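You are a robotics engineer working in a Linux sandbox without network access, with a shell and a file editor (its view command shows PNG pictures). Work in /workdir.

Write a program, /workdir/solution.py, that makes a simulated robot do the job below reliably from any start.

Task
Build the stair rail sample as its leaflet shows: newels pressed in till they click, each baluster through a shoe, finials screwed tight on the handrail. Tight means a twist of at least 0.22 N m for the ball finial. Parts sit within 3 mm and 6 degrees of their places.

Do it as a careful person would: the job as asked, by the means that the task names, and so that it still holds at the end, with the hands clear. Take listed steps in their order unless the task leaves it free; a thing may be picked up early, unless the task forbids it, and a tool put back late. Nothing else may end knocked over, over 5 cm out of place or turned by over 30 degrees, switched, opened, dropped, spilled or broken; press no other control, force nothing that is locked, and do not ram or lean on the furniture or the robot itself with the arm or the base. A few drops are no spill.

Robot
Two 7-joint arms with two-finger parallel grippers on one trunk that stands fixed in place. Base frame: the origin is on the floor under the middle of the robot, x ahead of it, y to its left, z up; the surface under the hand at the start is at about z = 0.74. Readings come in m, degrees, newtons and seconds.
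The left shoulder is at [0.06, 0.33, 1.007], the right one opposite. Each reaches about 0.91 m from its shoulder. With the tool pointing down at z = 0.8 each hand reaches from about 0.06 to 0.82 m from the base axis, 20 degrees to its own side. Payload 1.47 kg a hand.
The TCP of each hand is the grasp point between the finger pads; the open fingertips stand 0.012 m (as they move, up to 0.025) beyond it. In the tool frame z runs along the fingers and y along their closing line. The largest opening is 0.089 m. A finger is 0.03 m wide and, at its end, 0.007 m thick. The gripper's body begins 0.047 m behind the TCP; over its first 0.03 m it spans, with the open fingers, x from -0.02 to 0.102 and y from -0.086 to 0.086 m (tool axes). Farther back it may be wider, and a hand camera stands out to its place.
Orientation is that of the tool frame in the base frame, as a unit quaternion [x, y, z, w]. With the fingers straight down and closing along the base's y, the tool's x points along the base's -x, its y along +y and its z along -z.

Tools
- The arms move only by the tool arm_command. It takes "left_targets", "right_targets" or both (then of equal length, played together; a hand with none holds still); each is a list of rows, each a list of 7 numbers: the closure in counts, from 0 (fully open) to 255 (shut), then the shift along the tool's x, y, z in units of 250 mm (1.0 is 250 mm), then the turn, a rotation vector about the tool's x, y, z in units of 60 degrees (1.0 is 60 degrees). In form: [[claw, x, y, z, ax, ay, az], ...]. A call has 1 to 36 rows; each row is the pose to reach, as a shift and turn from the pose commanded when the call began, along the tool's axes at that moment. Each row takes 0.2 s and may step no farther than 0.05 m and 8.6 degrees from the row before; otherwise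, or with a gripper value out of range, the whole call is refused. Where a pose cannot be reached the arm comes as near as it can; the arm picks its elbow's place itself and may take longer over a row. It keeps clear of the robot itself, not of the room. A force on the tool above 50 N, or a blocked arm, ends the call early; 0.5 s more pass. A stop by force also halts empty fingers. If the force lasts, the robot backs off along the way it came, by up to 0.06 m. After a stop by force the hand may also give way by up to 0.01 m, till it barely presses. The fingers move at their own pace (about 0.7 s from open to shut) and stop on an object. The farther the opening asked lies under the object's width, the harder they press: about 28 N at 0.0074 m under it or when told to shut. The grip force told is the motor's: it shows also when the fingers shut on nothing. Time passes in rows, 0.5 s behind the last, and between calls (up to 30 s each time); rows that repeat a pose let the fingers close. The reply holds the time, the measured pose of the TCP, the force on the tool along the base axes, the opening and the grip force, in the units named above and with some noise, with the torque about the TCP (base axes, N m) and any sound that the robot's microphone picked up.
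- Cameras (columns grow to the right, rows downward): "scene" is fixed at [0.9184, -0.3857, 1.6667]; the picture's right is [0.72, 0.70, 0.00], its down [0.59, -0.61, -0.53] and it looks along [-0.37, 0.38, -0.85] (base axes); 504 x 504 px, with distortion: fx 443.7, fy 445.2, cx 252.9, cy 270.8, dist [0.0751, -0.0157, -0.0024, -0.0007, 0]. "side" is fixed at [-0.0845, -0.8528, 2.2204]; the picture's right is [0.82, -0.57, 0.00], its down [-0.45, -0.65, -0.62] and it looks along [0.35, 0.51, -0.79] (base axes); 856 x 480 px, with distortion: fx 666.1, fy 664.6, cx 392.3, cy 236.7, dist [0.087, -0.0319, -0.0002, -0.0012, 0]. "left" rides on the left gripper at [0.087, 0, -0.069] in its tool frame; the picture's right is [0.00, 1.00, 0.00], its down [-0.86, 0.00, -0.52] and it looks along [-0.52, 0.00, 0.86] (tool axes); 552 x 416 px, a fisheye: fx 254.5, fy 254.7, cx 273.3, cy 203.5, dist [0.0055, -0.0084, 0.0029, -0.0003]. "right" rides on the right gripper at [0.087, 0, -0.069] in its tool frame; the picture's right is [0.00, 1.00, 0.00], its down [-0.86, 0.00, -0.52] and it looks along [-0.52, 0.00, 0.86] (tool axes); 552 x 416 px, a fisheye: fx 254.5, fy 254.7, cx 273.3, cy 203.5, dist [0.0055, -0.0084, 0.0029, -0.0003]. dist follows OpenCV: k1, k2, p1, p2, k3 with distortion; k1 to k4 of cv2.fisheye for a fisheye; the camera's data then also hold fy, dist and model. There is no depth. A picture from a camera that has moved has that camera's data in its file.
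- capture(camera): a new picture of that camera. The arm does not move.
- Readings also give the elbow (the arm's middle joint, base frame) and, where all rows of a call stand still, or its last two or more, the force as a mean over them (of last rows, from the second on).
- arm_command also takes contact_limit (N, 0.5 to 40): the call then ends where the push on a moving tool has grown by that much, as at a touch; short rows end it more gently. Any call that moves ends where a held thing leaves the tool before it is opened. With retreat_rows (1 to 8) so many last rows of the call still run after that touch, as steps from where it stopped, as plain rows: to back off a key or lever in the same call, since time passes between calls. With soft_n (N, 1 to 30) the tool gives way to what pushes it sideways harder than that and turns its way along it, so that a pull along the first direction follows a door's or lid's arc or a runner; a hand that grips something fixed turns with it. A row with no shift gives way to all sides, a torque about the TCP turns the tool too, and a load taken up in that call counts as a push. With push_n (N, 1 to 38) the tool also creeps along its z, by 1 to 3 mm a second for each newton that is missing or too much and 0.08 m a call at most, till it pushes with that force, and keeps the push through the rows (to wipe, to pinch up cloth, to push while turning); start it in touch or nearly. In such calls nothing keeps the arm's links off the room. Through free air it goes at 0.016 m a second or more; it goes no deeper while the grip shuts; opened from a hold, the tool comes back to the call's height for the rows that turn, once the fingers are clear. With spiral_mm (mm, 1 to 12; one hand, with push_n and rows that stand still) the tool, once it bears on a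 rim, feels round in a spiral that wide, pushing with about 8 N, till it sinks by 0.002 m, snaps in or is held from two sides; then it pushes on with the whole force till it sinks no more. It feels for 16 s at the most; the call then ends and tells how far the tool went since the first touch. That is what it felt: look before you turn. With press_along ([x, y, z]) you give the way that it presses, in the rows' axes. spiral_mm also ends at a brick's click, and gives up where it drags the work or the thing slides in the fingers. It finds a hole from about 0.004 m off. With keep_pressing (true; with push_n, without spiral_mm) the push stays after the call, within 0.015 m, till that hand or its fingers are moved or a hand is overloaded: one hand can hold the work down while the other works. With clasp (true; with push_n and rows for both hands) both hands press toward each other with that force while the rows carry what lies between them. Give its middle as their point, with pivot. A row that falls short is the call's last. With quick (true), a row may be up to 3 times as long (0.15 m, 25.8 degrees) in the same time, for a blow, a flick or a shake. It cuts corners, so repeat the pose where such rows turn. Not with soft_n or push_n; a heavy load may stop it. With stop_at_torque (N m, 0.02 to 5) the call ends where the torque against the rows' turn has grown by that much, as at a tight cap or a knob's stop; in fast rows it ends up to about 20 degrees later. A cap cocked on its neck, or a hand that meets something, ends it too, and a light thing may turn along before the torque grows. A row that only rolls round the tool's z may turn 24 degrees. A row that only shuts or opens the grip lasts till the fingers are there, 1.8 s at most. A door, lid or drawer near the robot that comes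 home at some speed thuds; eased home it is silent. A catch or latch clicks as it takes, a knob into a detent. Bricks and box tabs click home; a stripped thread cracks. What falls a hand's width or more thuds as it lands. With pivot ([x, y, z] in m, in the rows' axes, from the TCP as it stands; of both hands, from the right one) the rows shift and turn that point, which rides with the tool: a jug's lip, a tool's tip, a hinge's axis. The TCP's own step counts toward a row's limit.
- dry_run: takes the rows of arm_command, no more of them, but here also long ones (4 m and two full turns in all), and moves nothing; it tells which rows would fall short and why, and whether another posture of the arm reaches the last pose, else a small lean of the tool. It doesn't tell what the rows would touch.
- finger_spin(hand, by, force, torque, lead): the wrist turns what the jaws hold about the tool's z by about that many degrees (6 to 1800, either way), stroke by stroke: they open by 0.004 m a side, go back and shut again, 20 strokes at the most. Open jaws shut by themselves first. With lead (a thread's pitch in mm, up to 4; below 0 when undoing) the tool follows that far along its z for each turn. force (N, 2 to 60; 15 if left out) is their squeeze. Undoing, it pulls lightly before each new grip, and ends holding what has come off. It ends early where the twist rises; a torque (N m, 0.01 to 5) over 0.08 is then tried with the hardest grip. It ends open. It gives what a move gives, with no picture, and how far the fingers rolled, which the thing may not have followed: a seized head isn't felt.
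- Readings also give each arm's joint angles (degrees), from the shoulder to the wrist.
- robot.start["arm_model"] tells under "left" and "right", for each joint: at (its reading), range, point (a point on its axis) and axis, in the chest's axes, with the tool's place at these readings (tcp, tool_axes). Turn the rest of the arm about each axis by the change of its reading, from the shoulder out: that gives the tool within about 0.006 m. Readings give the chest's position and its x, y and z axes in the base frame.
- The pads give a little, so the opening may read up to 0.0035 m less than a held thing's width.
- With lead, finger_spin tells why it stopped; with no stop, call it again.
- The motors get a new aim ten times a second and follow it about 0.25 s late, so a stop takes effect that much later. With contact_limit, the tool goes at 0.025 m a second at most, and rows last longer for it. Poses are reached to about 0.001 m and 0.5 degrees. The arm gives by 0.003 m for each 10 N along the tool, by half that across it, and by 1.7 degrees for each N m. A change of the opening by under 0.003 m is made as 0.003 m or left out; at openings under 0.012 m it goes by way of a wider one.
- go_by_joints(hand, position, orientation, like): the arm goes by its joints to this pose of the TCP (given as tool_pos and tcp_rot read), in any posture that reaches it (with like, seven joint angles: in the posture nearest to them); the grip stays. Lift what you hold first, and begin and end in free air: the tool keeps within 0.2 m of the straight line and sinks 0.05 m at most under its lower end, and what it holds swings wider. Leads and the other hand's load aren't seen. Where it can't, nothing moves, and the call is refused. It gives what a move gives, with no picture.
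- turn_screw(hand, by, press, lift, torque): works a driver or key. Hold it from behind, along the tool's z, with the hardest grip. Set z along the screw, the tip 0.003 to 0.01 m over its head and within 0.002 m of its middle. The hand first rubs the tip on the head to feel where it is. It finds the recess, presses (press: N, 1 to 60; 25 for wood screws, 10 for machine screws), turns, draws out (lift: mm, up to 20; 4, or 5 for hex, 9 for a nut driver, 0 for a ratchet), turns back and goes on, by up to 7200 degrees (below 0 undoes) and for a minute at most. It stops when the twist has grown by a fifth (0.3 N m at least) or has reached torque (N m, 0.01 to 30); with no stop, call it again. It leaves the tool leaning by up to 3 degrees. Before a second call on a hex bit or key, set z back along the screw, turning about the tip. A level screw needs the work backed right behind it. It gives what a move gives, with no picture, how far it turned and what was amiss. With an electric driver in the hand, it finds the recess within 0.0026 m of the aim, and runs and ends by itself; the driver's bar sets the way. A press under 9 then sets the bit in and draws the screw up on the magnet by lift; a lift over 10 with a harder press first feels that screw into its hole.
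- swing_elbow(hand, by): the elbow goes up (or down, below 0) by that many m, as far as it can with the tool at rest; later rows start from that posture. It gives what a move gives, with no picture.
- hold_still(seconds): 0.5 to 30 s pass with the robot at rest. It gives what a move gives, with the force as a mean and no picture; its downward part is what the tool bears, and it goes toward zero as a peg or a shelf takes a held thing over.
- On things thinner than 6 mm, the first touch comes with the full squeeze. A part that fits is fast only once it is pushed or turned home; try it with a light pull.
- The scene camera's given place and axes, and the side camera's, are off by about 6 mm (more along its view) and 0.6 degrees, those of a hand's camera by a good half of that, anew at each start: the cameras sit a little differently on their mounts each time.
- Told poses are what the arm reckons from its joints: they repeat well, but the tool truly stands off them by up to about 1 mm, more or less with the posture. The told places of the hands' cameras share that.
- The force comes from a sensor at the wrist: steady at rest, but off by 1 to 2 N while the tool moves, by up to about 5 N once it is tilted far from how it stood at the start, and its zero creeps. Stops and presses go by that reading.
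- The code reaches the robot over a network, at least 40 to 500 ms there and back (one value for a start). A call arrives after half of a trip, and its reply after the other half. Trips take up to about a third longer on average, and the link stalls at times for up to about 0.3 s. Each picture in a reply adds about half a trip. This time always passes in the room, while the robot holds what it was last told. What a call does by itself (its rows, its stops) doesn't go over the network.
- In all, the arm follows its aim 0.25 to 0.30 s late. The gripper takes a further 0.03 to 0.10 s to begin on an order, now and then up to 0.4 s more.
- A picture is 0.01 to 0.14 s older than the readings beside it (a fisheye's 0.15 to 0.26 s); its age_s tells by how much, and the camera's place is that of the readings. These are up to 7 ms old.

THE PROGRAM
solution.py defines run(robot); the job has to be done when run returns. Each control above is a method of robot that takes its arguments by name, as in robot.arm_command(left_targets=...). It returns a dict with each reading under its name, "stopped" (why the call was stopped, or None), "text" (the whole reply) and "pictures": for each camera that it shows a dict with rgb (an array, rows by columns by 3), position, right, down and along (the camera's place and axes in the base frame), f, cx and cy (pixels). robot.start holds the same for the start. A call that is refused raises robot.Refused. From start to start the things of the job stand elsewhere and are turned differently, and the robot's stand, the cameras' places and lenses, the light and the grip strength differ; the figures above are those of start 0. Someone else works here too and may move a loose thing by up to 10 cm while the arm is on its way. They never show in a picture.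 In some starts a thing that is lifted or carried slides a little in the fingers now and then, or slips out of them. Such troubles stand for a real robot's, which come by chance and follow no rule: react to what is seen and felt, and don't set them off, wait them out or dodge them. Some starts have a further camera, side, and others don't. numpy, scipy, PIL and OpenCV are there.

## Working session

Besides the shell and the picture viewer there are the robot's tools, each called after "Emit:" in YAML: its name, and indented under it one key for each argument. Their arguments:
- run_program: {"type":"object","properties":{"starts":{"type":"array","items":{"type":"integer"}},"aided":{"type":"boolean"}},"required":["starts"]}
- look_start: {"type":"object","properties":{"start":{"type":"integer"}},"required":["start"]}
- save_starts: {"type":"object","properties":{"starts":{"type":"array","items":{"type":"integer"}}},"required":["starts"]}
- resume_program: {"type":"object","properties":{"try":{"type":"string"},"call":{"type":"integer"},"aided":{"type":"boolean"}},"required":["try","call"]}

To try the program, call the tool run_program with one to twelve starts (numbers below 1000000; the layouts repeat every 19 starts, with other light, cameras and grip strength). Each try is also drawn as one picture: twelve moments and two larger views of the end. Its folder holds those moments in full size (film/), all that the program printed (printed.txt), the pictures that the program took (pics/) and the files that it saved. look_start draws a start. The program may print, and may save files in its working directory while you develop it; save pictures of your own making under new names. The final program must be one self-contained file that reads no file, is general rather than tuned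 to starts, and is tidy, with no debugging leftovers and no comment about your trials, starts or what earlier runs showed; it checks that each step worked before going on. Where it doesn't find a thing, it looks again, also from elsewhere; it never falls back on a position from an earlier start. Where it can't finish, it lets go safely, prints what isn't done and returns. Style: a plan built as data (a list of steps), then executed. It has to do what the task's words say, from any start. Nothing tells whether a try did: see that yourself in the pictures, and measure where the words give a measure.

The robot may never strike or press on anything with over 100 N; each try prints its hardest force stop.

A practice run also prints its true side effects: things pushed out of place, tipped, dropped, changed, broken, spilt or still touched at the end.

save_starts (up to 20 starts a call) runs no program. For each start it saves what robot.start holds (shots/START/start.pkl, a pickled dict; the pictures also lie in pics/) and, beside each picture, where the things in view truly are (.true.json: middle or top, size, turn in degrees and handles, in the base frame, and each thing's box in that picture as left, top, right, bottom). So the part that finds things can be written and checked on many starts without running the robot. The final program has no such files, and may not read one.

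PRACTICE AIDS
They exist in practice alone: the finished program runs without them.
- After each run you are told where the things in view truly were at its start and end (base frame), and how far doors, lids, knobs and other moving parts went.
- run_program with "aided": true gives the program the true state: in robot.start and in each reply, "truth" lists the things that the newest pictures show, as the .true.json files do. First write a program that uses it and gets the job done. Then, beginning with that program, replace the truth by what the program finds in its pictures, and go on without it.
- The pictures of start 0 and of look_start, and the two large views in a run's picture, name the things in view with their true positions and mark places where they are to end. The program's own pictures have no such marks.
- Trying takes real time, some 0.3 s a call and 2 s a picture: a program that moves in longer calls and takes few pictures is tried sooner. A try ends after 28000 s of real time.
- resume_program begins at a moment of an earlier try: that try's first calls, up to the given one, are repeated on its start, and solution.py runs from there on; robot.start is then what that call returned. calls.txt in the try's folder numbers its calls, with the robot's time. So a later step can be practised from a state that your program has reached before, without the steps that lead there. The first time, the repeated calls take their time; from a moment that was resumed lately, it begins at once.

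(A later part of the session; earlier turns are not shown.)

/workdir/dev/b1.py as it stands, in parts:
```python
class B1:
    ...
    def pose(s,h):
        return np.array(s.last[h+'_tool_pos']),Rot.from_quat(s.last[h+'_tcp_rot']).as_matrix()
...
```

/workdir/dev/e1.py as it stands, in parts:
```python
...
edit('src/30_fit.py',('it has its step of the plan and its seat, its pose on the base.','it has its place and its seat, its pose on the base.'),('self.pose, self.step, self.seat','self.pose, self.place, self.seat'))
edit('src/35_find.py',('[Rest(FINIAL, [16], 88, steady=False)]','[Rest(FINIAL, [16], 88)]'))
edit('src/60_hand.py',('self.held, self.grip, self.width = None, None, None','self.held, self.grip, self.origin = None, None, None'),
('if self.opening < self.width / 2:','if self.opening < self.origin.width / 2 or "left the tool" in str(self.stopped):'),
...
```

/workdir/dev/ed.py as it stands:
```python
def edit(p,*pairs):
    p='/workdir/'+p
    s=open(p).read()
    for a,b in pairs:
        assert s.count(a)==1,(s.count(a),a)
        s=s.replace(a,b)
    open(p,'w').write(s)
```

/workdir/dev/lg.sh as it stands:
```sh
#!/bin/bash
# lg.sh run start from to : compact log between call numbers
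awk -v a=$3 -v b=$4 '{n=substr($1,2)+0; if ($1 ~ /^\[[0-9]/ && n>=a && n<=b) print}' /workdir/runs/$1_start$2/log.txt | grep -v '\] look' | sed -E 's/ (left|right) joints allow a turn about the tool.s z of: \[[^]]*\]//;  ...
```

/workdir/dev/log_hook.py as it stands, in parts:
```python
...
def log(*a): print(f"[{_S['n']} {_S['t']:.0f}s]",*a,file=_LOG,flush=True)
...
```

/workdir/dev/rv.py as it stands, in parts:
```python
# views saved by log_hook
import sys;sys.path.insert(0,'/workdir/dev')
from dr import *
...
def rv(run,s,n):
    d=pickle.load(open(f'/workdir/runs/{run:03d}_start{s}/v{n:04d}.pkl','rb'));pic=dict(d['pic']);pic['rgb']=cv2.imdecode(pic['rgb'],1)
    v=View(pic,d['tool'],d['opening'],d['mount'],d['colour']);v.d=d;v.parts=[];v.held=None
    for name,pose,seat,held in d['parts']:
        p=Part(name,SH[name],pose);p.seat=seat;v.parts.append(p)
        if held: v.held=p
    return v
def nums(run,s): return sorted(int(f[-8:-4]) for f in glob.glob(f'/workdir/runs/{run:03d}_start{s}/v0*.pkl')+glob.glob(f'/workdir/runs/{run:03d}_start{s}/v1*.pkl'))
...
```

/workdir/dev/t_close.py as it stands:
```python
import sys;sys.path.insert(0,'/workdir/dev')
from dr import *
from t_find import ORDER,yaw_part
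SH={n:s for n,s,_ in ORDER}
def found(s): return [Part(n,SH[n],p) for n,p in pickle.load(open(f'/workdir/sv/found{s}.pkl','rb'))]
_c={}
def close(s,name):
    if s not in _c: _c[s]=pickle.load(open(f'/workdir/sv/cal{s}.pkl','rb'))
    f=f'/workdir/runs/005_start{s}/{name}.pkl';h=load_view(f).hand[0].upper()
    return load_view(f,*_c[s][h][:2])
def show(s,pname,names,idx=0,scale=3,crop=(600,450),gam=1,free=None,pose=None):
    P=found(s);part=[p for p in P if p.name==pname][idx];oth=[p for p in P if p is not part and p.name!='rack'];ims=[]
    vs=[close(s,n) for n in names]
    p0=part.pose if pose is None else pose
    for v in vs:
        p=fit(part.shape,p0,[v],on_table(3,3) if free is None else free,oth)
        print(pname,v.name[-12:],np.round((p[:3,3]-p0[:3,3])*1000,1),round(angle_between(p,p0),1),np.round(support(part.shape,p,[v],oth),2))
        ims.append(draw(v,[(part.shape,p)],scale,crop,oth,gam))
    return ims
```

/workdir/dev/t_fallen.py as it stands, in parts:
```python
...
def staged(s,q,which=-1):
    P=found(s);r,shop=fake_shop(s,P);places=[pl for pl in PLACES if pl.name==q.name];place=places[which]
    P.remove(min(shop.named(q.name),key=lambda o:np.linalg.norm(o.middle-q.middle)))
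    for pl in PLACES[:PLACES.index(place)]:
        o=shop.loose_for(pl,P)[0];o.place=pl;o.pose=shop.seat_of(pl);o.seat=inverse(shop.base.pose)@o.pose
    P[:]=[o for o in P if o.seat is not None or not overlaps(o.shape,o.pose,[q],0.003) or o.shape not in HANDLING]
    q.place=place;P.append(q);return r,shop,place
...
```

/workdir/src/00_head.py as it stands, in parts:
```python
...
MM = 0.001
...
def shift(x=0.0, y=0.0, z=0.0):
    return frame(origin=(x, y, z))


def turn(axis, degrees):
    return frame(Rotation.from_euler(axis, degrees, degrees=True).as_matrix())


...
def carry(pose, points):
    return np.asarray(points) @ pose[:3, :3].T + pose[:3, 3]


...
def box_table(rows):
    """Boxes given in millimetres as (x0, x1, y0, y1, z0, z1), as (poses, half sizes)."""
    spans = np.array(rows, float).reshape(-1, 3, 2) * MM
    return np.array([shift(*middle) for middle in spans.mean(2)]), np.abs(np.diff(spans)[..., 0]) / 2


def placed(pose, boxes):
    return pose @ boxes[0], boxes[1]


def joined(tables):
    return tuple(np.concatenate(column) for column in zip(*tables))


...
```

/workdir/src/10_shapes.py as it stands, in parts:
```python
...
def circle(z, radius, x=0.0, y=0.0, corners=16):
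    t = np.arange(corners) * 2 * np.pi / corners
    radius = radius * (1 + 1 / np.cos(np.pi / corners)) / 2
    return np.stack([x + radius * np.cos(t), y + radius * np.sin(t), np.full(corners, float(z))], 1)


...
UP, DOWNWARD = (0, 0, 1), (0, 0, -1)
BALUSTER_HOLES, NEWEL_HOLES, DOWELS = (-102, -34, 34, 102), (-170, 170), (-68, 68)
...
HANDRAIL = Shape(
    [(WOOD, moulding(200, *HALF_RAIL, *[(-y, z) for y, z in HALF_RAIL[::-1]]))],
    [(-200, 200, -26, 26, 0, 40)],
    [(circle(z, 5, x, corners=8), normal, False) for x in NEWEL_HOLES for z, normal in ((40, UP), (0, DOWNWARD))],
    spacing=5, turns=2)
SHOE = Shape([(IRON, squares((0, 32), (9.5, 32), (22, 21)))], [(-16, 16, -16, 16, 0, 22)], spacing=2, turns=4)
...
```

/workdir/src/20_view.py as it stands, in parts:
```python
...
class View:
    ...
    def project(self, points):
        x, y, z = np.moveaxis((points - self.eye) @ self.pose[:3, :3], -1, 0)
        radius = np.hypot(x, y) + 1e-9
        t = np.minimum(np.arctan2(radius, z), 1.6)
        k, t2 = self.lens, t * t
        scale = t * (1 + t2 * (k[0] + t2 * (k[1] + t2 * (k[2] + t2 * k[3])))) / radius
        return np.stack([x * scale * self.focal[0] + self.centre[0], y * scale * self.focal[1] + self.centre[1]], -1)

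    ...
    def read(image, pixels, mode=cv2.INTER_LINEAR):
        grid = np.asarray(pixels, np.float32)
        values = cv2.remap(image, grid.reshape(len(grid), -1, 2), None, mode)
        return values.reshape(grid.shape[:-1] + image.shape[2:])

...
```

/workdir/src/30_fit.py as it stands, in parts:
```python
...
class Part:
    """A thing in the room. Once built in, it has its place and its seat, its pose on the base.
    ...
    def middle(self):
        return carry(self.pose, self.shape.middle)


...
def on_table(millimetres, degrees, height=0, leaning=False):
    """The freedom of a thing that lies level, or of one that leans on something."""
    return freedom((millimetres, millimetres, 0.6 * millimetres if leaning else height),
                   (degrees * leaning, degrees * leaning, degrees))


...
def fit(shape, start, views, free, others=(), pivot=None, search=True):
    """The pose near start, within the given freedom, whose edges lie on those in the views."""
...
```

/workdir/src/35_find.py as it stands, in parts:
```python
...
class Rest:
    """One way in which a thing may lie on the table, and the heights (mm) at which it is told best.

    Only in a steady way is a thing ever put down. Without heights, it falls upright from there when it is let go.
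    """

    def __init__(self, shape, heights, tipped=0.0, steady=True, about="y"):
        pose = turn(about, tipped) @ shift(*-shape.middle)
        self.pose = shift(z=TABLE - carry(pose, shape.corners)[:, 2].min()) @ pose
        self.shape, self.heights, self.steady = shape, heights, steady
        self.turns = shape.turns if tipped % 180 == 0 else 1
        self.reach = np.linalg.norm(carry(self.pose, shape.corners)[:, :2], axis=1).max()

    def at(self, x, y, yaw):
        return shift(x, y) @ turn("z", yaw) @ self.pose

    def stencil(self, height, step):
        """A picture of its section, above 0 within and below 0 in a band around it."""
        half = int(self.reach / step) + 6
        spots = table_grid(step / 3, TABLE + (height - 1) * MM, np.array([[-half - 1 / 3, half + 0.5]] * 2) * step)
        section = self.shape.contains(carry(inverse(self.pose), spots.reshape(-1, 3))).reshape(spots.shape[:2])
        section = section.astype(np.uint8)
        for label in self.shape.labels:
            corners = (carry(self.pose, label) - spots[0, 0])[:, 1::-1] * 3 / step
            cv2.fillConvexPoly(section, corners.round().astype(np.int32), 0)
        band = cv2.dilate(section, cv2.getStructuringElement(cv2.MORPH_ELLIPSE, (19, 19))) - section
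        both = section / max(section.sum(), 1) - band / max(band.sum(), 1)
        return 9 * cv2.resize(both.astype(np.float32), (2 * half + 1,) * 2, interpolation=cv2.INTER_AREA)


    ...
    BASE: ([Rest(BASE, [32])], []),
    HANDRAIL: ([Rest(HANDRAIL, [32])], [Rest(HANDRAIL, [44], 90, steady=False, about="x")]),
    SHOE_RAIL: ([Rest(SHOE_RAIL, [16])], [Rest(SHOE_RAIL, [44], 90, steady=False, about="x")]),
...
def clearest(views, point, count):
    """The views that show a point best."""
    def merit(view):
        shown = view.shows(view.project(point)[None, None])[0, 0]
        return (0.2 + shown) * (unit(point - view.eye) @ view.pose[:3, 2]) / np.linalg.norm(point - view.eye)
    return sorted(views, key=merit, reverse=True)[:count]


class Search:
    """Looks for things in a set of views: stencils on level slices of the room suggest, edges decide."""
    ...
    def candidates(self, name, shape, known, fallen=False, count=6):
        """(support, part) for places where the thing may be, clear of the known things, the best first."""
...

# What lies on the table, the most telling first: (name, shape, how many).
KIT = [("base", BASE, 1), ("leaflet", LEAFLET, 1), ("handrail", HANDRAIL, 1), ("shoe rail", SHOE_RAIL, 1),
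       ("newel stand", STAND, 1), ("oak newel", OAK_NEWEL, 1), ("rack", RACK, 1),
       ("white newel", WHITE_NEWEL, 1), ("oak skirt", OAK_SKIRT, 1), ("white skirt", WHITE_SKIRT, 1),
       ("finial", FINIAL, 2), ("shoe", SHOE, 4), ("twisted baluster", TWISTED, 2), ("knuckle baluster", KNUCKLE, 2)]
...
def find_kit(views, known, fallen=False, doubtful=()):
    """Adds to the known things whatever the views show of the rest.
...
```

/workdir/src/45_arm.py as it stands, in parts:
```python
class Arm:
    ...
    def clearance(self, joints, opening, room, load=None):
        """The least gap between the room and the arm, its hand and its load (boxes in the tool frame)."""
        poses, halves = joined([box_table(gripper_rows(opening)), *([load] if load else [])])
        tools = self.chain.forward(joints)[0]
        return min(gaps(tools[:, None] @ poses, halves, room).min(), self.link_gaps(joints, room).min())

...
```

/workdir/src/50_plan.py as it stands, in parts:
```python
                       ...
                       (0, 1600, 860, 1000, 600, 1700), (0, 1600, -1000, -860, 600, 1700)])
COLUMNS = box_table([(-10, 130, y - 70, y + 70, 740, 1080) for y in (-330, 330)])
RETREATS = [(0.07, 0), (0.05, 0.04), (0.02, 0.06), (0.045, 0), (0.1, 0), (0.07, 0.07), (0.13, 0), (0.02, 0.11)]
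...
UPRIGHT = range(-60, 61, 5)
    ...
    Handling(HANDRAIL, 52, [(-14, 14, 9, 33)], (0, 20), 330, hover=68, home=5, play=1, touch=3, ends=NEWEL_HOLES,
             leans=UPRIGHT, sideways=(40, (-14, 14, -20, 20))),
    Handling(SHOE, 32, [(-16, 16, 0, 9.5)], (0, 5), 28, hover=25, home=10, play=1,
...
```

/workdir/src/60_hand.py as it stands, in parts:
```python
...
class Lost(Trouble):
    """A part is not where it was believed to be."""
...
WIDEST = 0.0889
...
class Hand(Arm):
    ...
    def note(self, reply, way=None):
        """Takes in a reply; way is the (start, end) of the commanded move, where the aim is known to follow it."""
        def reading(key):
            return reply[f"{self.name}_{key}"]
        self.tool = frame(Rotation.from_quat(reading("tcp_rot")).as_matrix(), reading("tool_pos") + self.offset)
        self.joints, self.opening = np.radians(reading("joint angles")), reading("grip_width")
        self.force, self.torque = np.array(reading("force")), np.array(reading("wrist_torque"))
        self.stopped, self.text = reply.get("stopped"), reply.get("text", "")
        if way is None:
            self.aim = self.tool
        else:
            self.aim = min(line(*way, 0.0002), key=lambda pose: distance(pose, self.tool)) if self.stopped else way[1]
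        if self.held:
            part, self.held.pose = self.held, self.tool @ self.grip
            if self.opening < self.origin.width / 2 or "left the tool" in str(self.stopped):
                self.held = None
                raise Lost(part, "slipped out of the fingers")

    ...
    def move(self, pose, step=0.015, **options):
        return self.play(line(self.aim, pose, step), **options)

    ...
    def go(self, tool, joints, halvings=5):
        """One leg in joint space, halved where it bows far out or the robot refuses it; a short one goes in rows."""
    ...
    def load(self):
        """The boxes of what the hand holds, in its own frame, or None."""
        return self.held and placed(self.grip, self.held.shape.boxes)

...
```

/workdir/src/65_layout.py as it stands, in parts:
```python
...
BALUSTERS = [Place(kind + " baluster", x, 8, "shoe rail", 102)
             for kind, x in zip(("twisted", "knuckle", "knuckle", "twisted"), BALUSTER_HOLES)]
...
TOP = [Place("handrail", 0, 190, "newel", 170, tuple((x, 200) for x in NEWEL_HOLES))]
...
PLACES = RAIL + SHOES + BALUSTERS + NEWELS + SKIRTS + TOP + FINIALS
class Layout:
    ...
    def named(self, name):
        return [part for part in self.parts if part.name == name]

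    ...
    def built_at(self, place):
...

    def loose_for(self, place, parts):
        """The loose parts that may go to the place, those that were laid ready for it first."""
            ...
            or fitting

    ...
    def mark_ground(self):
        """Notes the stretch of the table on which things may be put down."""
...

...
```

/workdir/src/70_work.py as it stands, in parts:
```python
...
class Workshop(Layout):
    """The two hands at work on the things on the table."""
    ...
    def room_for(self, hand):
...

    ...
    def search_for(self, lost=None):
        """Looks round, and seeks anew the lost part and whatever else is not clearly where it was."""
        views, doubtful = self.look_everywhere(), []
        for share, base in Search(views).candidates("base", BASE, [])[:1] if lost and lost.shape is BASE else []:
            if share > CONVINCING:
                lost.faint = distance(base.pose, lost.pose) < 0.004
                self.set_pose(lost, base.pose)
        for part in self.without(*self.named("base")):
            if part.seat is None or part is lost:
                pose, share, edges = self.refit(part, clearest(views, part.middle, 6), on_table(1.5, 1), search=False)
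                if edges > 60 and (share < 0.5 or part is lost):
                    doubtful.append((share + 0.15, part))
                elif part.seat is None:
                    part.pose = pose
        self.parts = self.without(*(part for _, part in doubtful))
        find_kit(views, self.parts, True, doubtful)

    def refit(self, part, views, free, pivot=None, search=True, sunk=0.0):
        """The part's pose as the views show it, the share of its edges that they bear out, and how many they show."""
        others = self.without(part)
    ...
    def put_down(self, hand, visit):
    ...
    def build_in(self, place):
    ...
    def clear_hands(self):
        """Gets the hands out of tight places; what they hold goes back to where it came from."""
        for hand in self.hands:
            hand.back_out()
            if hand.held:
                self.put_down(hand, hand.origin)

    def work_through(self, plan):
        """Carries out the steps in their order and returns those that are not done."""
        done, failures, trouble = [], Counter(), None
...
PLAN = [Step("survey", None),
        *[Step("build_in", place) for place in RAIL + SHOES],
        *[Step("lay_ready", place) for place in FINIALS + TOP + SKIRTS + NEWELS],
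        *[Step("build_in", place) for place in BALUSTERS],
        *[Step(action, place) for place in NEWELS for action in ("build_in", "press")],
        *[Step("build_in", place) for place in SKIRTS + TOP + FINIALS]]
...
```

View /workdir/v/a.png

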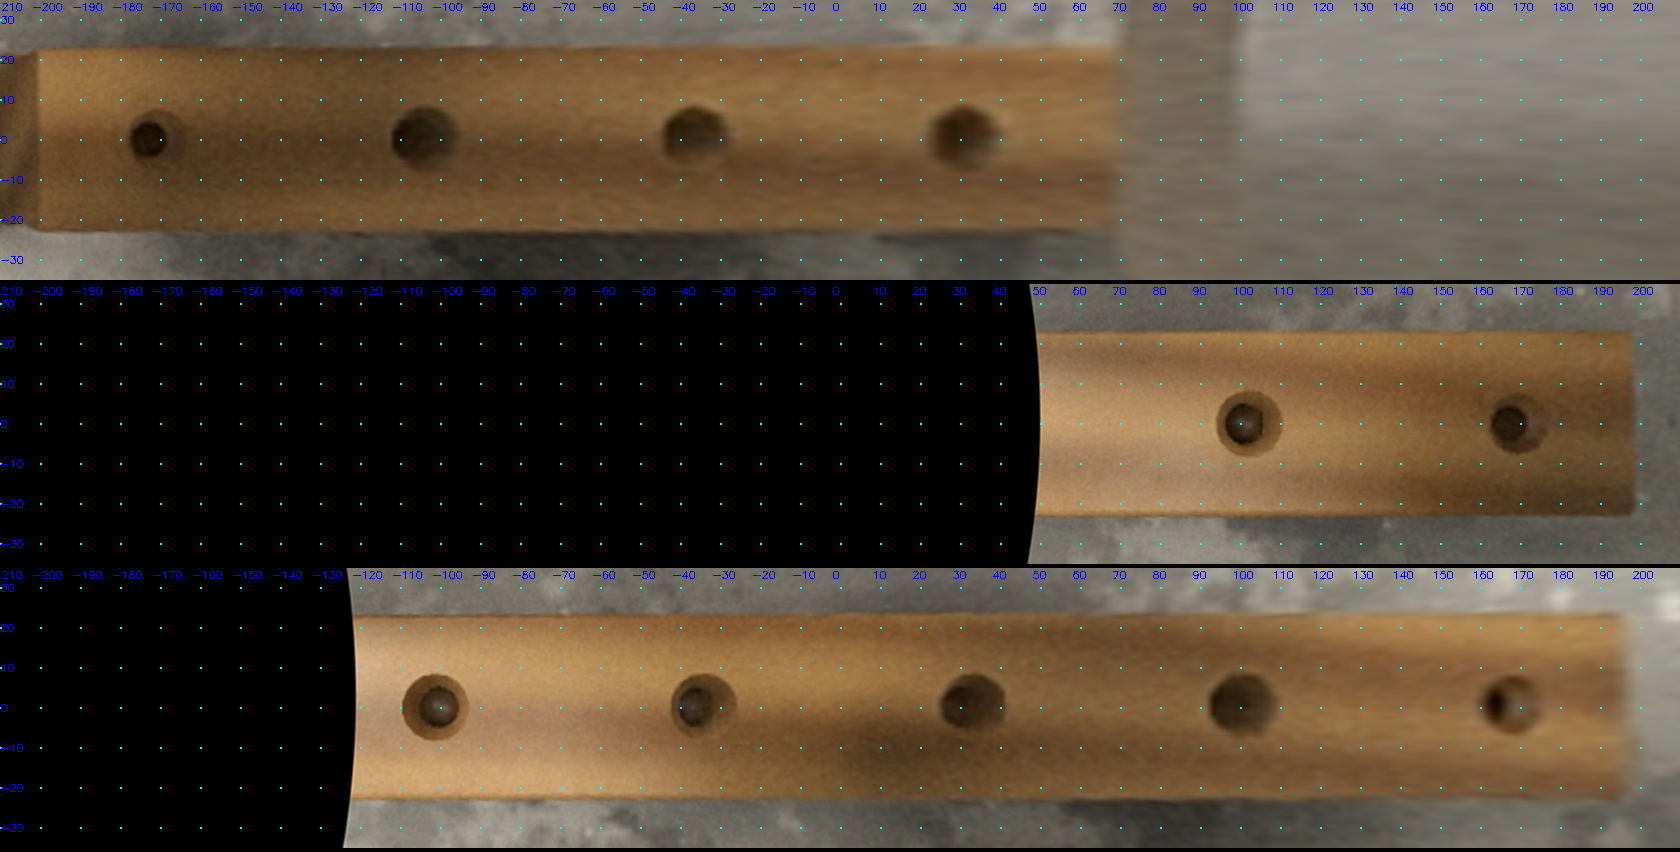

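```bash
cd /workdir; export OMP_NUM_THREADS=1 OPENBLAS_NUM_THREADS=1; cat > /tmp/e.py <<'EOF'
import sys;sys.path.insert(0,'/workdir/dev')
from ed import edit
edit('src/10_shapes.py',
("""    [(circle(z, 5, x, corners=8), normal, False) for x in NEWEL_HOLES for z, normal in ((40, UP), (0, DOWNWARD))],
    spacing=5, turns=2)""",
"""    [*[(circle(40, 5, x, corners=8), UP, False) for x in NEWEL_HOLES],
     *[(circle(0, 8, x), DOWNWARD, False) for x in NEWEL_HOLES + BALUSTER_HOLES]], spacing=5, turns=2)"""))
edit('src/35_find.py',
("""    HANDRAIL: ([Rest(HANDRAIL, [32])], [Rest(HANDRAIL, [44], 90, steady=False, about="x")]),""",
"""    HANDRAIL: ([Rest(HANDRAIL, [32])], [Rest(HANDRAIL, [44], 90, steady=False, about="x"),
                                        Rest(HANDRAIL, [32], 180, steady=False), Rest(HANDRAIL, [], 90)]),"""),
("""    Only in a steady way is a thing ever put down. Without heights, it falls upright from there when it is let go.""",
"""    Only in a steady way is a thing ever put down. A way without heights serves only to right a thing that is upset."""))
edit('src/50_plan.py',
("""COLUMNS = box_table([(-10, 130, y - 70, y + 70, 740, 1080) for y in (-330, 330)])""",
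"""COLUMNS = joined(placed(shift(0.06, y) @ turn("z", yaw), box_table([(-75, 75, -75, 75, 740, 1080)]))
                 for y in (-0.33, 0.33) for yaw in (0, 30, 60))"""),
("""             leans=UPRIGHT, sideways=(40, (-14, 14, -20, 20))),""",
"""             leans=[*UPRIGHT, *range(150, 211, 15)], sideways=(40, (-14, 14, -20, 20))),"""))
edit('src/60_hand.py',
("""                self.held = None
                raise Lost(part, "slipped out of the fingers")""",
"""                self.held, part.pose = None, self.origin.pose
                raise Lost(part, "slipped out of the fingers")"""))
edit('src/70_work.py',
("""                self.put_down(hand, hand.origin)
""",
"""                self.put_down(hand, hand.origin)
            elif hand.clearance(hand.joints[None], hand.opening, self.room_for(hand)) < 0.004:
                hand.move(shift(z=0.04) @ hand.aim @ shift(z=-0.02), 0.005, contact_limit=6)
"""))
EOF
python3 /tmp/e.py; cat > dev/x11.py <<'EOF'
import sys;sys.path.insert(0,'/workdir/dev')
from rv import *
import re
def rounds(run,s):
    L=open(f'/workdir/runs/{run:03d}_start{s}/log.txt').read().splitlines();out=[];cur=None
    for l in L:
        if '== search_for' in l: cur=[];out.append(cur)
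        elif '== ' in l and cur: cur=None
        m=re.match(r'\[(\d+) \d+s\] look',l)
        if m and cur is not None: cur.append(int(m[1]))
    return [o for o in out if len(o)>8]
for run,s in [(16,54),(16,56),(16,53),(16,50),(16,60),(16,61),(16,59),(16,58)]:
  for ns in rounds(run,s)[-4:]:
    vs=[rv(run,s,n) for n in ns];P=vs[-1].parts;h=[p for p in P if p.name=='handrail'][0]
    if h.seat is not None: continue
    known=[p for p in P if p is not h];T=[t for v in vs for t in v.d['truth'] or [] if 'handrail' in t['name']][0]
    c=Search(vs).candidates('handrail',HANDRAIL,known,True,3)
    print(run,s,ns[0],'truth',T['tilt'],[(round(a,2),int(np.degrees(np.arccos(np.clip(p.pose[2,2],-1,1)))),int(np.linalg.norm(p.middle-T['centre'])*1000)) for a,p in c[:5]],flush=True)
EOF
python3 dev/x11.py
```

```text
16 54 770 truth 180 [(0.64, 0, 1), (0.59, 180, 0), (0.4, 89, 6), (0.37, 89, 6), (0.07, 89, 257)]
16 54 944 truth 180 [(0.65, 0, 0), (0.59, 180, 0), (0.4, 89, 7), (0.35, 89, 6), (0.17, 180, 721)]Traceback (most recent call last):
  File "/workdir/dev/x11.py", line 16, in <module>
    known=[p for p in P if p is not h];T=[t for v in vs for t in v.d['truth'] or [] if 'handrail' in t['name']][0]
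                                         ~~~~~~~~~~~~~~~~~~~~~~~~~~~~~~~~~~~~~~~~~~~~~~~~~~~~~~~~~~~~~~~~~~~~~~^^^
IndexError: list index out of range
```

```bash
cd /workdir; export OMP_NUM_THREADS=1 OPENBLAS_NUM_THREADS=1; sed -n 1,95p src/20_view.py; cat > dev/x11.py <<'EOF'
import sys;sys.path.insert(0,'/workdir/dev')
from rv import *
import re
def rounds(run,s):
    L=open(f'/workdir/runs/{run:03d}_start{s}/log.txt').read().splitlines();out=[];cur=None
    for l in L:
        if '== search_for' in l: cur=[];out.append(cur)
        elif '== ' in l and cur: cur=None
        m=re.match(r'\[(\d+) \d+s\] look',l)
        if m and cur is not None: cur.append(int(m[1]))
    return [o for o in out if len(o)>8]
if __name__=='__main__':
 for run,s in [(16,54),(16,56),(16,53),(16,50),(16,60),(16,61),(16,59),(16,58),(16,55),(16,52),(16,57)]:
  for ns in rounds(run,s)[-3:]:
    vs=[rv(run,s,n) for n in ns];P=vs[-1].parts;h=[p for p in P if p.name=='handrail'][0]
    if h.seat is not None: continue
    h.pose=fit(HANDRAIL,h.pose,clearest(vs,h.middle,6),on_table(5,2),[p for p in P if p is not h])
    spots=carry(h.pose,np.array([[(x,0,40),(x+17,0,40)] for x in BALUSTER_HOLES])*MM)
    d=np.array([np.diff(v.read(v.tones,v.project(spots))[...,0])[:,0] for v in clearest(vs,h.middle,6)])
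    print(run,s,ns[0],h.middle.round(2),np.percentile(d,[25,50,75]).round(2),flush=True)
EOF
python3 dev/x11.py
```

```text
# ---------------------------------------------------------------- pictures

def told_pose(picture):
    return frame(squared([picture["right"], picture["down"], picture["along"]]).T, picture["position"])


class View:
    """A hand camera's picture with its place; mount is the camera's own error, colour its white."""

    def __init__(self, picture, tool, opening, mount=np.eye(4), colour=None):
        self.rgb = np.asarray(picture["rgb"], np.float32)
        self.told = told_pose(picture)
        self.focal = np.array([picture["f"], picture["fy"]])
        self.centre = np.array([picture["cx"], picture["cy"]])
        self.lens = np.array(picture["dist"], float)
        self.tool, self.opening = tool, opening
        self.place(mount)
        self.sight = self._sight()
        self.balance(self.table_colour() if colour is None else colour)

    def place(self, mount):
        self.pose = self.told @ mount
        self.eye = self.pose[:3, 3]

    def project(self, points):
        x, y, z = np.moveaxis((points - self.eye) @ self.pose[:3, :3], -1, 0)
        radius = np.hypot(x, y) + 1e-9
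        t = np.minimum(np.arctan2(radius, z), 1.6)
        k, t2 = self.lens, t * t
        scale = t * (1 + t2 * (k[0] + t2 * (k[1] + t2 * (k[2] + t2 * k[3])))) / radius
        return np.stack([x * scale * self.focal[0] + self.centre[0], y * scale * self.focal[1] + self.centre[1]], -1)

    @staticmethod
    def read(image, pixels, mode=cv2.INTER_LINEAR):
        grid = np.asarray(pixels, np.float32)
        values = cv2.remap(image, grid.reshape(len(grid), -1, 2), None, mode)
        return values.reshape(grid.shape[:-1] + image.shape[2:])

    def shows(self, pixels, past_fingers=False):
        """Whether the room is seen at the pixels; what lies between the fingers is not hidden by them."""
        return self.read(self.sight, pixels, cv2.INTER_NEAREST) + past_fingers > 1

    def _sight(self):
        """What each pixel shows: 0 the lens's rim or the palm, 1 a finger, 2 the room."""
        height, width = self.rgb.shape[:2]
        v, u = np.mgrid[:height, :width]
        free = (np.hypot(u - self.centre[0], v - self.centre[1]) < 0.49 * width).astype(np.uint8)
        free[:2], free[int(0.86 * height):], free[:, :2], free[:, -2:] = 0, 0, 0, 0
        framed = free.copy()
        for row in gripper_rows(self.opening)[:8]:
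            spans = [np.linspace(low, high, 4) * MM for low, high in np.reshape(row, (3, 2))]
            pixels = self.project(carry(self.tool, np.array(list(itertools.product(*spans)))))
            cv2.fillConvexPoly(free, cv2.convexHull(pixels.round().astype(np.int32)), 0)
        return cv2.erode(free + framed, np.ones((5, 5), np.uint8))

    def _table_pixels(self):
        pixels = self.project(table_grid(0.008)).reshape(-1, 1, 2)
        colours = self.read(self.rgb, pixels)[self.shows(pixels)] + 1
        return colours[colours.sum(1) > 150] if len(colours) > 200 else self.rgb[self.sight > 1] + 1

    def table_colour(self):
        colours = self._table_pixels()
        warmth = (colours[:, 0] - colours[:, 2]) / colours.sum(1)
        grey = np.median(colours[warmth < np.percentile(warmth, 20) + 0.05], 0)
        return grey / grey.mean()

    def balance(self, colour):
        """Two channels, lightness and warmth, in which the table reads about (1, 0)."""
        colours = self._table_pixels() / colour
        grey = colours[np.abs(colours[:, 0] - colours[:, 2]) < 0.06 * colours.sum(1)]
        level = np.clip(np.median(grey), 90, 200) if len(grey) > 50 else 140
        red, green, blue = np.moveaxis(self.rgb / (colour * level).astype(np.float32), -1, 0)
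        self.tones = cv2.GaussianBlur(np.dstack([(red + green + blue) / 3, red - blue]), (0, 0), 0.6)


def stuff_of(tones):
    """How much lightness and warmth look like wood, iron and white paint, each from 0 to 1."""
    light, warmth = tones[..., 0], tones[..., 1] / (tones[..., 0] + 0.1)
    wood = np.clip((warmth - 0.15) / 0.3, 0, 1)
    iron = np.clip((0.6 - light) / 0.25, 0, 1) * (1 - wood)
    white = np.clip((light - 0.95) / 0.4, 0, 1) * (1 - wood)
    return np.stack([wood, iron, white], -1)


AREA = np.array([[0.2, 1.0], [-0.7, 0.72]])


def table_grid(step, z=TABLE, area=AREA):
    xs, ys = (np.arange(low, high, step, dtype=np.float32) for low, high in area)
    return np.stack(np.broadcast_arrays(xs[:, None], ys[None], np.float32(z)), -1)


# ---------------------------------------------------------------- calibration of a hand's camera

16 54 944 [ 0.39 -0.04  0.76] [0.38 0.45 0.55]
16 54 1020 [ 0.38 -0.04  0.76] [0.33 0.47 0.56]
16 54 1185 [ 0.38 -0.04  0.76] [0.35 0.47 0.57]
16 56 161 [0.32 0.06 0.76] [-0.03 -0.01 -0.  ]
16 56 223 [0.32 0.06 0.76] [-0.03 -0.02 -0.01]
16 56 625 [0.34 0.06 0.82] [-0.    0.01  0.02]
16 53 135 [ 0.32 -0.02  0.76] [-0.    0.01  0.03]
16 53 245 [ 0.32 -0.02  0.76] [-0.01  0.01  0.04]
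16 53 622 [ 0.33 -0.02  0.76] [-0.01 -0.    0.03]
16 50 116 [0.46 0.11 0.76] [-0.    0.01  0.02]
16 50 176 [0.46 0.11 0.76] [-0.    0.01  0.02]
16 60 80 [0.39 0.07 0.76] [-0.01  0.01  0.03]
16 60 142 [0.39 0.07 0.76] [-0.01  0.    0.03]
16 60 550 [0.39 0.07 0.76] [-0.    0.01  0.03]
16 61 73 [ 0.41 -0.02  0.76] [-0.    0.01  0.02]
16 59 179 [ 0.44 -0.01  0.76] [-0.01  0.    0.02]
16 59 434 [ 0.44 -0.01  0.76] [-0.    0.01  0.03]
16 58 268 [0.44 0.08 0.76] [-0.    0.01  0.03]
16 58 347 [0.44 0.08 0.76] [0.   0.01 0.02]
16 58 678 [0.44 0.08 0.76] [-0.01  0.    0.01]
16 55 374 [ 0.35 -0.05  0.76] [-0.01 -0.01  0.  ]
16 55 436 [ 0.35 -0.05  0.76] [-0.02 -0.01 -0.  ]
16 52 646 [0.31 0.04 0.76] [-0.01  0.01  0.04]
16 52 690 [0.31 0.04 0.76] [-0.02 -0.    0.03]
16 52 740 [0.31 0.04 0.76] [-0.01  0.02  0.05]
16 57 561 [0.45 0.05 0.76] [-0.01  0.01  0.03]
16 57 605 [0.45 0.05 0.76] [-0.    0.01  0.03]
16 57 649 [0.45 0.05 0.76] [-0.01  0.01  0.03]
```

```bash
cd /workdir; export OMP_NUM_THREADS=1 OPENBLAS_NUM_THREADS=1; cat > /tmp/e.py <<'EOF'
import sys;sys.path.insert(0,'/workdir/dev')
from ed import edit
edit('src/35_find.py',
("""    HANDRAIL: ([Rest(HANDRAIL, [32])], [Rest(HANDRAIL, [44], 90, steady=False, about="x"),
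                                        Rest(HANDRAIL, [32], 180, steady=False), Rest(HANDRAIL, [], 90)]),""",
"""    HANDRAIL: ([Rest(HANDRAIL, [32])], [Rest(HANDRAIL, [44], 90, steady=False, about="x"), Rest(HANDRAIL, [], 90)]),"""),
("""# What lies on the table, the most""",
'''def right_side_up(pose, views):
    """A handrail's pose, turned over if the views show its other face on top; only its underside has six holes."""
    is_upright = pose[2, 2] > 0
    spots = carry(pose, np.array([[(x + beside, 0, 40 * is_upright) for beside in (0, 17)] for x in BALUSTER_HOLES]) * MM)
    has_holes = np.median([np.diff(view.read(view.tones, view.project(spots))[..., 0])
                           for view in clearest(views, pose[:3, 3], 6)]) > 0.2
    return pose @ shift(z=0.04) @ turn("x", 180) if abs(pose[2, 2]) > 0.7 and has_holes == is_upright else pose


# What lies on the table, the most'''))
edit('src/70_work.py',
("""        find_kit(views, self.parts, True, doubtful)
""",
"""        find_kit(views, self.parts, True, doubtful)
        for rail in self.loose_for(TOP[0], self.parts):
            rail.pose = right_side_up(rail.pose, views)
"""))
EOF
python3 /tmp/e.py; cat dev/t_fallen.py; cat > dev/t_flip.py <<'EOF'
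import sys;sys.path.insert(0,'/workdir/dev')
from t_fallen import *
for a in sys.argv[1:]:
    s,roll=map(int,a.split(':'));P=found(s);h=[p for p in P if p.name=='handrail'][0]
    q=Part('handrail',HANDRAIL,Rest(HANDRAIL,[1],roll,about='x').at(*h.middle[:2],np.degrees(np.arctan2(h.pose[1,0],h.pose[0,0]))))
    r,shop,place=staged(s,q);OUT.clear();t=time.time()
    try: shop.build_in(place);res='ok'
    except Trouble as e: res=f'FAIL {e}'
    print(a,res,*OUT,f'{time.time()-t:.0f}s',flush=True)
EOF
(python3 dev/t_flip.py 16:180 0:180 1:180 2:180 3:180 > /tmp/a.txt 2>&1 &  python3 dev/t_flip.py 16:90 16:-90 0:90 5:-90 5:180 > /tmp/b.txt 2>&1; wait); cat /tmp/a.txt /tmp/b.txt
```

```text
# offline: can each fallen part of run 014 be brought to its (last) place?
import sys;sys.path.insert(0,'/workdir/dev')
from x2 import *
def cases(s):
    P0=found(s);seen=[]
    for k in (0,1):
        if not os.path.exists(f'/workdir/sv/drop{s}_{k}.pkl'): continue
        for n,p,l in pickle.load(open(f'/workdir/sv/drop{s}_{k}.pkl','rb')):
            q=Part(n,SH[n],p,l)
            if q.shape in HANDLING and all(np.linalg.norm(q.middle-o.middle)>0.006 for o in P0+seen if o.name==n): seen.append(q);yield q
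def staged(s,q,which=-1):
    P=found(s);r,shop=fake_shop(s,P);places=[pl for pl in PLACES if pl.name==q.name];place=places[which]
    P.remove(min(shop.named(q.name),key=lambda o:np.linalg.norm(o.middle-q.middle)))
    for pl in PLACES[:PLACES.index(place)]:
        o=shop.loose_for(pl,P)[0];o.place=pl;o.pose=shop.seat_of(pl);o.seat=inverse(shop.base.pose)@o.pose
    P[:]=[o for o in P if o.seat is not None or not overlaps(o.shape,o.pose,[q],0.003) or o.shape not in HANDLING]
    q.place=place;P.append(q);return r,shop,place
def attempt(s,q,which=-1):
    tag=f"{s} {q.name} t{np.degrees(np.arccos(np.clip(q.pose[2,2],-1,1))):.0f} {(q.middle*1000).round().astype(int)-(0,0,740)}"
    r,shop,place=staged(s,q,which);OUT.clear();t=time.time();slacks=[]
    try: shop.build_in(place);res='ok'
    except Trouble as e: res=f'FAIL {e}'
    print(tag,res,*OUT,'slack' if shop.slack else '',f'{time.time()-t:.0f}s',flush=True)
if __name__=='__main__':
    for s in map(int,sys.argv[1:]):
        for q in cases(s): attempt(s,q)
16:180 ok hha*:r-15,75(2.5 36s) 41s
0:180 ok hha*:l15,-75(2.5 39s) 42s
1:180 ok hha*:l0,-90(2.9 24s) 29s
2:180 ok hha*:l15,-75(2.5 40s) 45s
3:180 ok hha*:l-15,75(2.5 43s) 50s
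16:90 ok 2s
16:-90 ok 2s
0:90 ok 2s
5:-90 ok 2s
5:180 ok hha*:l0,-90(2.4 43s) 50s
```

```bash
cd /workdir; ls -la dev | awk '{print $5,$9}' | tr '\n' ';'; echo; grep -l -i "resum" dev/*.py | head; sed -n 580,590p runs/016_start54/calls.txt | cut -c1-150
```

```text
 ;4096 .;4096 ..;1072 S.py;2972 b1.py;1756 base0.py;51184 cache_hook.py;3927 calib_test.py;2192 cam.py;798 catches.py;2772 dr.py;4992 drop_hook.py;1832 e1.py;177 ed.py;881 inhand.py;3293 inject_hook.py;3748 k0.py;1992 kin0.py;16 late_hook.py;451 lg.sh;4460 log_hook.py;1122 maps.py;1468 meas.py;1174 mkhook.py;1741 rv.py;1147 slides.py;1882 stats.py;520 t_bal.py;930 t_bias.py;328 t_cal.py;1034 t_close.py;2421 t_dims.py;2425 t_drop.py;1542 t_fallen.py;1019 t_fallen2.py;1347 t_find.py;501 t_flip.py;1823 t_grip.py;1440 t_plan.py;3871 t_route.py;1148 t_slide.py;1432 t_syn.py;1855 why.py;1190 x1.py;365 x10.py;1105 x11.py;1426 x2.py;1599 x3.py;791 x4.py;1603 x5.py;907 x9.py;1205 x_ctrl.py;2634 x_pinch.py;1016 yaws.py;
580 1141.7 s hold_still
581 1142.0 s capture
582 1143.7 s arm_command
583 1145.6 s go_by_joints
584 1147.1 s go_by_joints
585 1148.9 s go_by_joints
586 1150.1 s go_by_joints
587 1151.8 s arm_command
588 1153.0 s hold_still
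589 1153.3 s capture
590 1155.6 s go_by_joints
```

```bash
cd /workdir; cat dev/mkhook.py; cut -c1-160 dev/cache_hook.py | tail -15; cat build.py
```

```text
# writes dev/cache_hook.py: cached survey results for starts 0..18 (dev only)
import sys;sys.path.insert(0,'/workdir/dev')
from t_close import *
out={}
for s in range(19):
    st=pickle.load(open(f'/workdir/shots/{s}/start.pkl','rb'));cal=pickle.load(open(f'/workdir/sv/cal{s}.pkl','rb'))
    key=str(np.round(st['pictures']['scene']['position'],3).tolist())+str(st['left_tool_pos'])
    out[key]=(s,[(np.round(cal[h][0],6)[:3].tolist(),np.round(cal[h][1],4).tolist()) for h in 'LR'],[(p.name,np.round(p.pose,5)[:3].tolist()) for p in found(s)])
open('/workdir/dev/cache_hook.py','w').write('CACHE='+repr(out)+'''
def _cached(self,_):
    st=self.hands[0].robot.start
    key=str(np.round(st['pictures']['scene']['position'],3).tolist())+str(st['left_tool_pos'])
    if key not in CACHE: return _real_survey(self,_)
    s,cal,parts=CACHE[key]
    sh={n:x for n,x,_ in KIT}
    full=lambda m:frame(squared(np.array(m)[:,:3]),np.array(m)[:,3])
    for h,(m,c) in zip(self.hands,cal): h.mount,h.colour=full(m),np.array(c)
    self.parts+=[Part(n,sh[n],full(p)) for n,p in parts]
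    self.mark_ground()
_real_survey=Workshop.survey; Workshop.survey=_cached
''')
print(len(out))
CACHE={'[0.918, -0.386, 1.667][0.423, 0.1867, 1.0313]': (0, [([[0.999972, -0.007511, -0.000697, -0.002119], [0.007512, 0.999971, 0.0012, 0.002471], [0.000688, -
def _cached(self,_):
    st=self.hands[0].robot.start
    key=str(np.round(st['pictures']['scene']['position'],3).tolist())+str(st['left_tool_pos'])
    if key not in CACHE: return _real_survey(self,_)
    s,cal,parts=CACHE[key]
    sh={n:x for n,x,_ in KIT}
    full=lambda m:frame(squared(np.array(m)[:,:3]),np.array(m)[:,3])
    for h,(m,c) in zip(self.hands,cal): h.mount,h.colour=full(m),np.array(c)
    self.parts+=[Part(n,sh[n],full(p)) for n,p in parts]
    self.mark_ground()
_real_survey=Workshop.survey; Workshop.survey=_cached
import glob,sys
# build.py [devfile] : concatenates src/*.py (+ a dev hook file) into solution.py
src=''.join(open(f).read() for f in sorted(glob.glob('/workdir/src/*.py'))).rstrip()+'\n'
def text(): return src
if __name__=='__main__':
    extra=''.join('\n\n'+open(f).read() for f in sys.argv[1:])
    open('/workdir/solution.py','w').write(src+extra)
    print(len(src.splitlines()),'lines')
```

```bash
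cd /workdir; export OMP_NUM_THREADS=1 OPENBLAS_NUM_THREADS=1; cat > dev/mkresume.py <<'EOF'
# mkresume.py run start n [lost name]: writes dev/resume_hook.py with the state at view n (dev only)
import sys;sys.path.insert(0,'/workdir/dev')
from rv import *
run,s,n=map(int,sys.argv[1:4]);lost=' '.join(sys.argv[4:]);D=lambda k:pickle.load(open(f'/workdir/runs/{run:03d}_start{s}/v{k:04d}.pkl','rb'))
cal={}
for k in nums(run,s):
    d=D(k)
    if d['colour'] is not None: cal[d['hand']]=(d['mount'].tolist(),d['colour'].tolist())
    if len(cal)==2: break
parts=[(a,p.tolist(),None if seat is None else seat.tolist()) for a,p,seat,held in D(n)['parts']]
first=[(a,p.tolist()) for a,p,_,_ in next(D(k)['parts'] for k in nums(run,s) if len(D(k)['parts'])>10)]
model=pickle.load(open('/workdir/shots/0/start.pkl','rb'))['arm_model']
open('/workdir/dev/resume_hook.py','w').write(f'_CAL={cal!r}\n_PARTS={parts!r}\n_FIRST={first!r}\n_MODEL={model!r}\n_LOST={lost!r}\n'+'''
def _resumed(self,_):
    sh={n:x for n,x,_ in KIT}
    for h in self.hands: h.mount,h.colour=map(np.array,_CAL[h.name]);h.claw=int(round(255*(1-min(h.opening/WIDEST,1))))
    self.parts=[Part(n,sh[n],np.array(p)) for n,p in _FIRST];self.mark_ground();self.parts=[]
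    for n,p,seat in _PARTS:
        q=Part(n,sh[n],np.array(p));self.parts.append(q)
        if seat: q.seat=np.array(seat);q.place=min((pl for pl in PLACES if pl.name==n),key=lambda pl:abs(pl.x-q.seat[0,3]*1000))
    PLAN[:]=[st for st in PLAN if st.action=='survey' or not self.built_at(st.place) and not (st.action=='lay_ready' and self.built_at(BALUSTERS[0]))]
    self.clear_hands();self.search_for(next((p for p in self.named(_LOST) if p.seat is None),None))
Workshop.survey=_resumed
_run2=_run
def _run(robot): robot.start.setdefault('arm_model',_MODEL);_run2(robot)
''')
EOF
python3 dev/mkresume.py 16 54 573 handrail; bash dev/lg.sh 016 54 555 566 150; ls runs/016_start54/v05[67]*
```

```text
[555 1104s] == inspect oak skirt
[555 1104s] fit oak skirt moved [-0.46 -0.01 0. ] 0.2deg share 0.65/144 vs truth [-1.26 1.6 -0. ] yaw 0.2 tilt 0.0/0
[555 1104s] == build_in handrail
[555 1104s] #### direct_move handrail 0 handrail left lean 0 0 askew 0 w 52/62 cost 1.2 from [399.57 -35.23 740. ] to [536.14 -31.08 930. ] 0s
[556 1106s] go_ l dJ1 J[56 14 4 108 -43 56 -72] p [430.4 -104.4 949.2] F [-0.2, -0.2, 0.2] M [0.04, -0.02, 0.02] w 0.0688 
[557 1108s] go_ l dJ5 J[44 9 -2 94 -19 75 -73] p [505.5 23.3 1056.4] F [-0.4, -0.3, -0.3] M [0.04, -0.08, 0.0] w 0.0688 
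[558 1109s] go_ l dJ1 J[23 6 0 102 0 71 -67] p [531.5 138.3 1010.1] F [-0.4, -0.3, 0.3] M [0.06, -0.07, -0.02] w 0.0688 
[561 1112s] go_ l dJ2 J[39 32 3 74 20 58 -55] p [540.7 -172.2 1002.6] F [-0.3, 0.4, -0.2] M [-0.06, -0.05, 0.0] w 0.0688 
[563 1114s] fit base moved [0.11 -0.93 0. ] 0.1deg share 0.66/519 vs truth [-1.75 0.74 0.5 ] yaw -0.3 tilt 0.0/0
[563 1114s] fit white newel moved [0.32 0.61 0. ] 0.0deg share 0.58/265 vs truth [-0.67 1.26 -0.5 ] yaw -0.1 tilt 0.0/0
[563 1114s] fit oak newel moved [-1.15 0.5 0. ] 0.0deg share 0.45/159 vs truth [-1.51 0.21 -0.5 ] yaw -0.4 tilt 0.0/0
[563 1114s] == take left handrail
[564 1116s] arm l 1r c77 d[0. 0. 0.] a0.0 p [540.3 -172.3 1003.3] F [-0.2, -0.2, 0.3] M [0.04, -0.03, -0.01] w 0.062 
[565 1118s] go_ l dJ0 J[38 18 3 88 20 58 -56] p [499.7 -130. 1041.6] F [-0.1, -0.3, 0.2] M [0.06, -0.02, -0.01] w 0.062 
[566 1120s] go_ l dJ1 J[58 35 -1 76 1 69 -32] p [403.8 -204.4 921.1] F [-0.4, -0.2, 0.1] M [0.03, -0.07, -0.02] w 0.062 
runs/016_start54/v0560.pkl
runs/016_start54/v0563.pkl
runs/016_start54/v0569.pkl
runs/016_start54/v0573.pkl
runs/016_start54/v0576.pkl
```

```bash
cd /workdir; python3 build.py dev/log_hook.py dev/resume_hook.py
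```

```text
2044 lines
```

Emit:
resume_program:
  try: "016_start54"
  call: 584
  aided: true

```text
start 54: the program ran to its end; ended at 2140 s after 431 calls; force stops 0; side effects: none; picture: runs/017_start54/film.png
truly, at the start (base frame, m): oak sample base middle [0.528, -0.033, 0.763], turned -88.0 degrees; oak shoe rail middle [0.662, -0.029, 0.748], turned -86.0 degrees; iron shoe middle [0.772, -0.427, 0.751], turned 162.0 degrees; twisted baluster middle [0.542, -0.323, 0.843], turned -96.0 degrees; iron shoe middle [0.696, -0.478, 0.751], turned -96.0 degrees; knuckle baluster middle [0.482, -0.317, 0.843], turned -96.0 degrees; iron shoe middle [0.389, -0.281, 0.751], turned 12.0 degrees; knuckle baluster middle [0.601, -0.329, 0.843], turned -96.0 degrees; iron shoe middle [0.623, -0.412, 0.751], turned -29.0 degrees; twisted baluster middle [0.661, -0.335, 0.843], turned -96.0 degrees; white newel skirt middle [0.794, 0.233, 0.753], turned -70.0 degrees; oak newel skirt middle [0.435, 0.406, 0.753], turned 164.0 degrees; oak handrail middle [0.399, -0.036, 0.76], turned 91.0 degrees; white newel middle [0.449, 0.321, 0.761], turned -125.0 degrees; oak newel middle [0.643, 0.486, 0.761], turned 154.0 degrees; ball finial middle [0.325, 0.095, 0.757], turned -15.0 degrees
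truly, at the end (base frame, m): oak sample base middle [0.528, -0.033, 0.763], turned -88.0 degrees; oak shoe rail middle [0.537, -0.033, 0.78], turned -88.0 degrees; iron shoe middle [0.539, -0.067, 0.799], turned -178.0 degrees; twisted baluster middle [0.54, -0.134, 0.845], turned -88.0 degrees; iron shoe middle [0.533, 0.069, 0.799], turned -88.0 degrees; knuckle baluster middle [0.538, -0.067, 0.845], turned -178.0 degrees; iron shoe middle [0.536, 0.002, 0.799], turned 1.0 degrees; knuckle baluster middle [0.537, 0.002, 0.845], turned -88.0 degrees; iron shoe middle [0.541, -0.135, 0.799], turned 92.0 degrees; twisted baluster middle [0.534, 0.069, 0.845], turned -88.0 degrees; white newel skirt middle [0.533, 0.138, 0.785], turned -88.0 degrees; oak newel skirt middle [0.542, -0.202, 0.785], turned 1.0 degrees; oak handrail middle [0.537, -0.033, 0.95], turned 92.0 degrees; white newel middle [0.532, 0.137, 0.867], turned 92.0 degrees; oak newel middle [0.597, 0.57, 0.757], turned 124.0 degrees; ball finial middle [0.532, 0.137, 0.996], turned -90.0 degrees
Trouble at build in handrail at 0 mm: the handrail cannot be brought to its place as it lay
Trouble at build in finial at 170 mm: the finial cannot be brought to its place as it lay
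Trouble at build in finial at 170 mm: the finial cannot be brought to its place as it lay
Trouble at build in finial at 170 mm: the finial cannot be brought to its place as it lay
Trouble at build in finial at 170 mm: the finial cannot be brought to its place as it lay
Trouble at build in finial at 170 mm: the finial cannot be brought to its place as it lay
Trouble at build in finial at 170 mm: the finial cannot be brought to its place as it lay
Not done: build in finial at 170 mm
```

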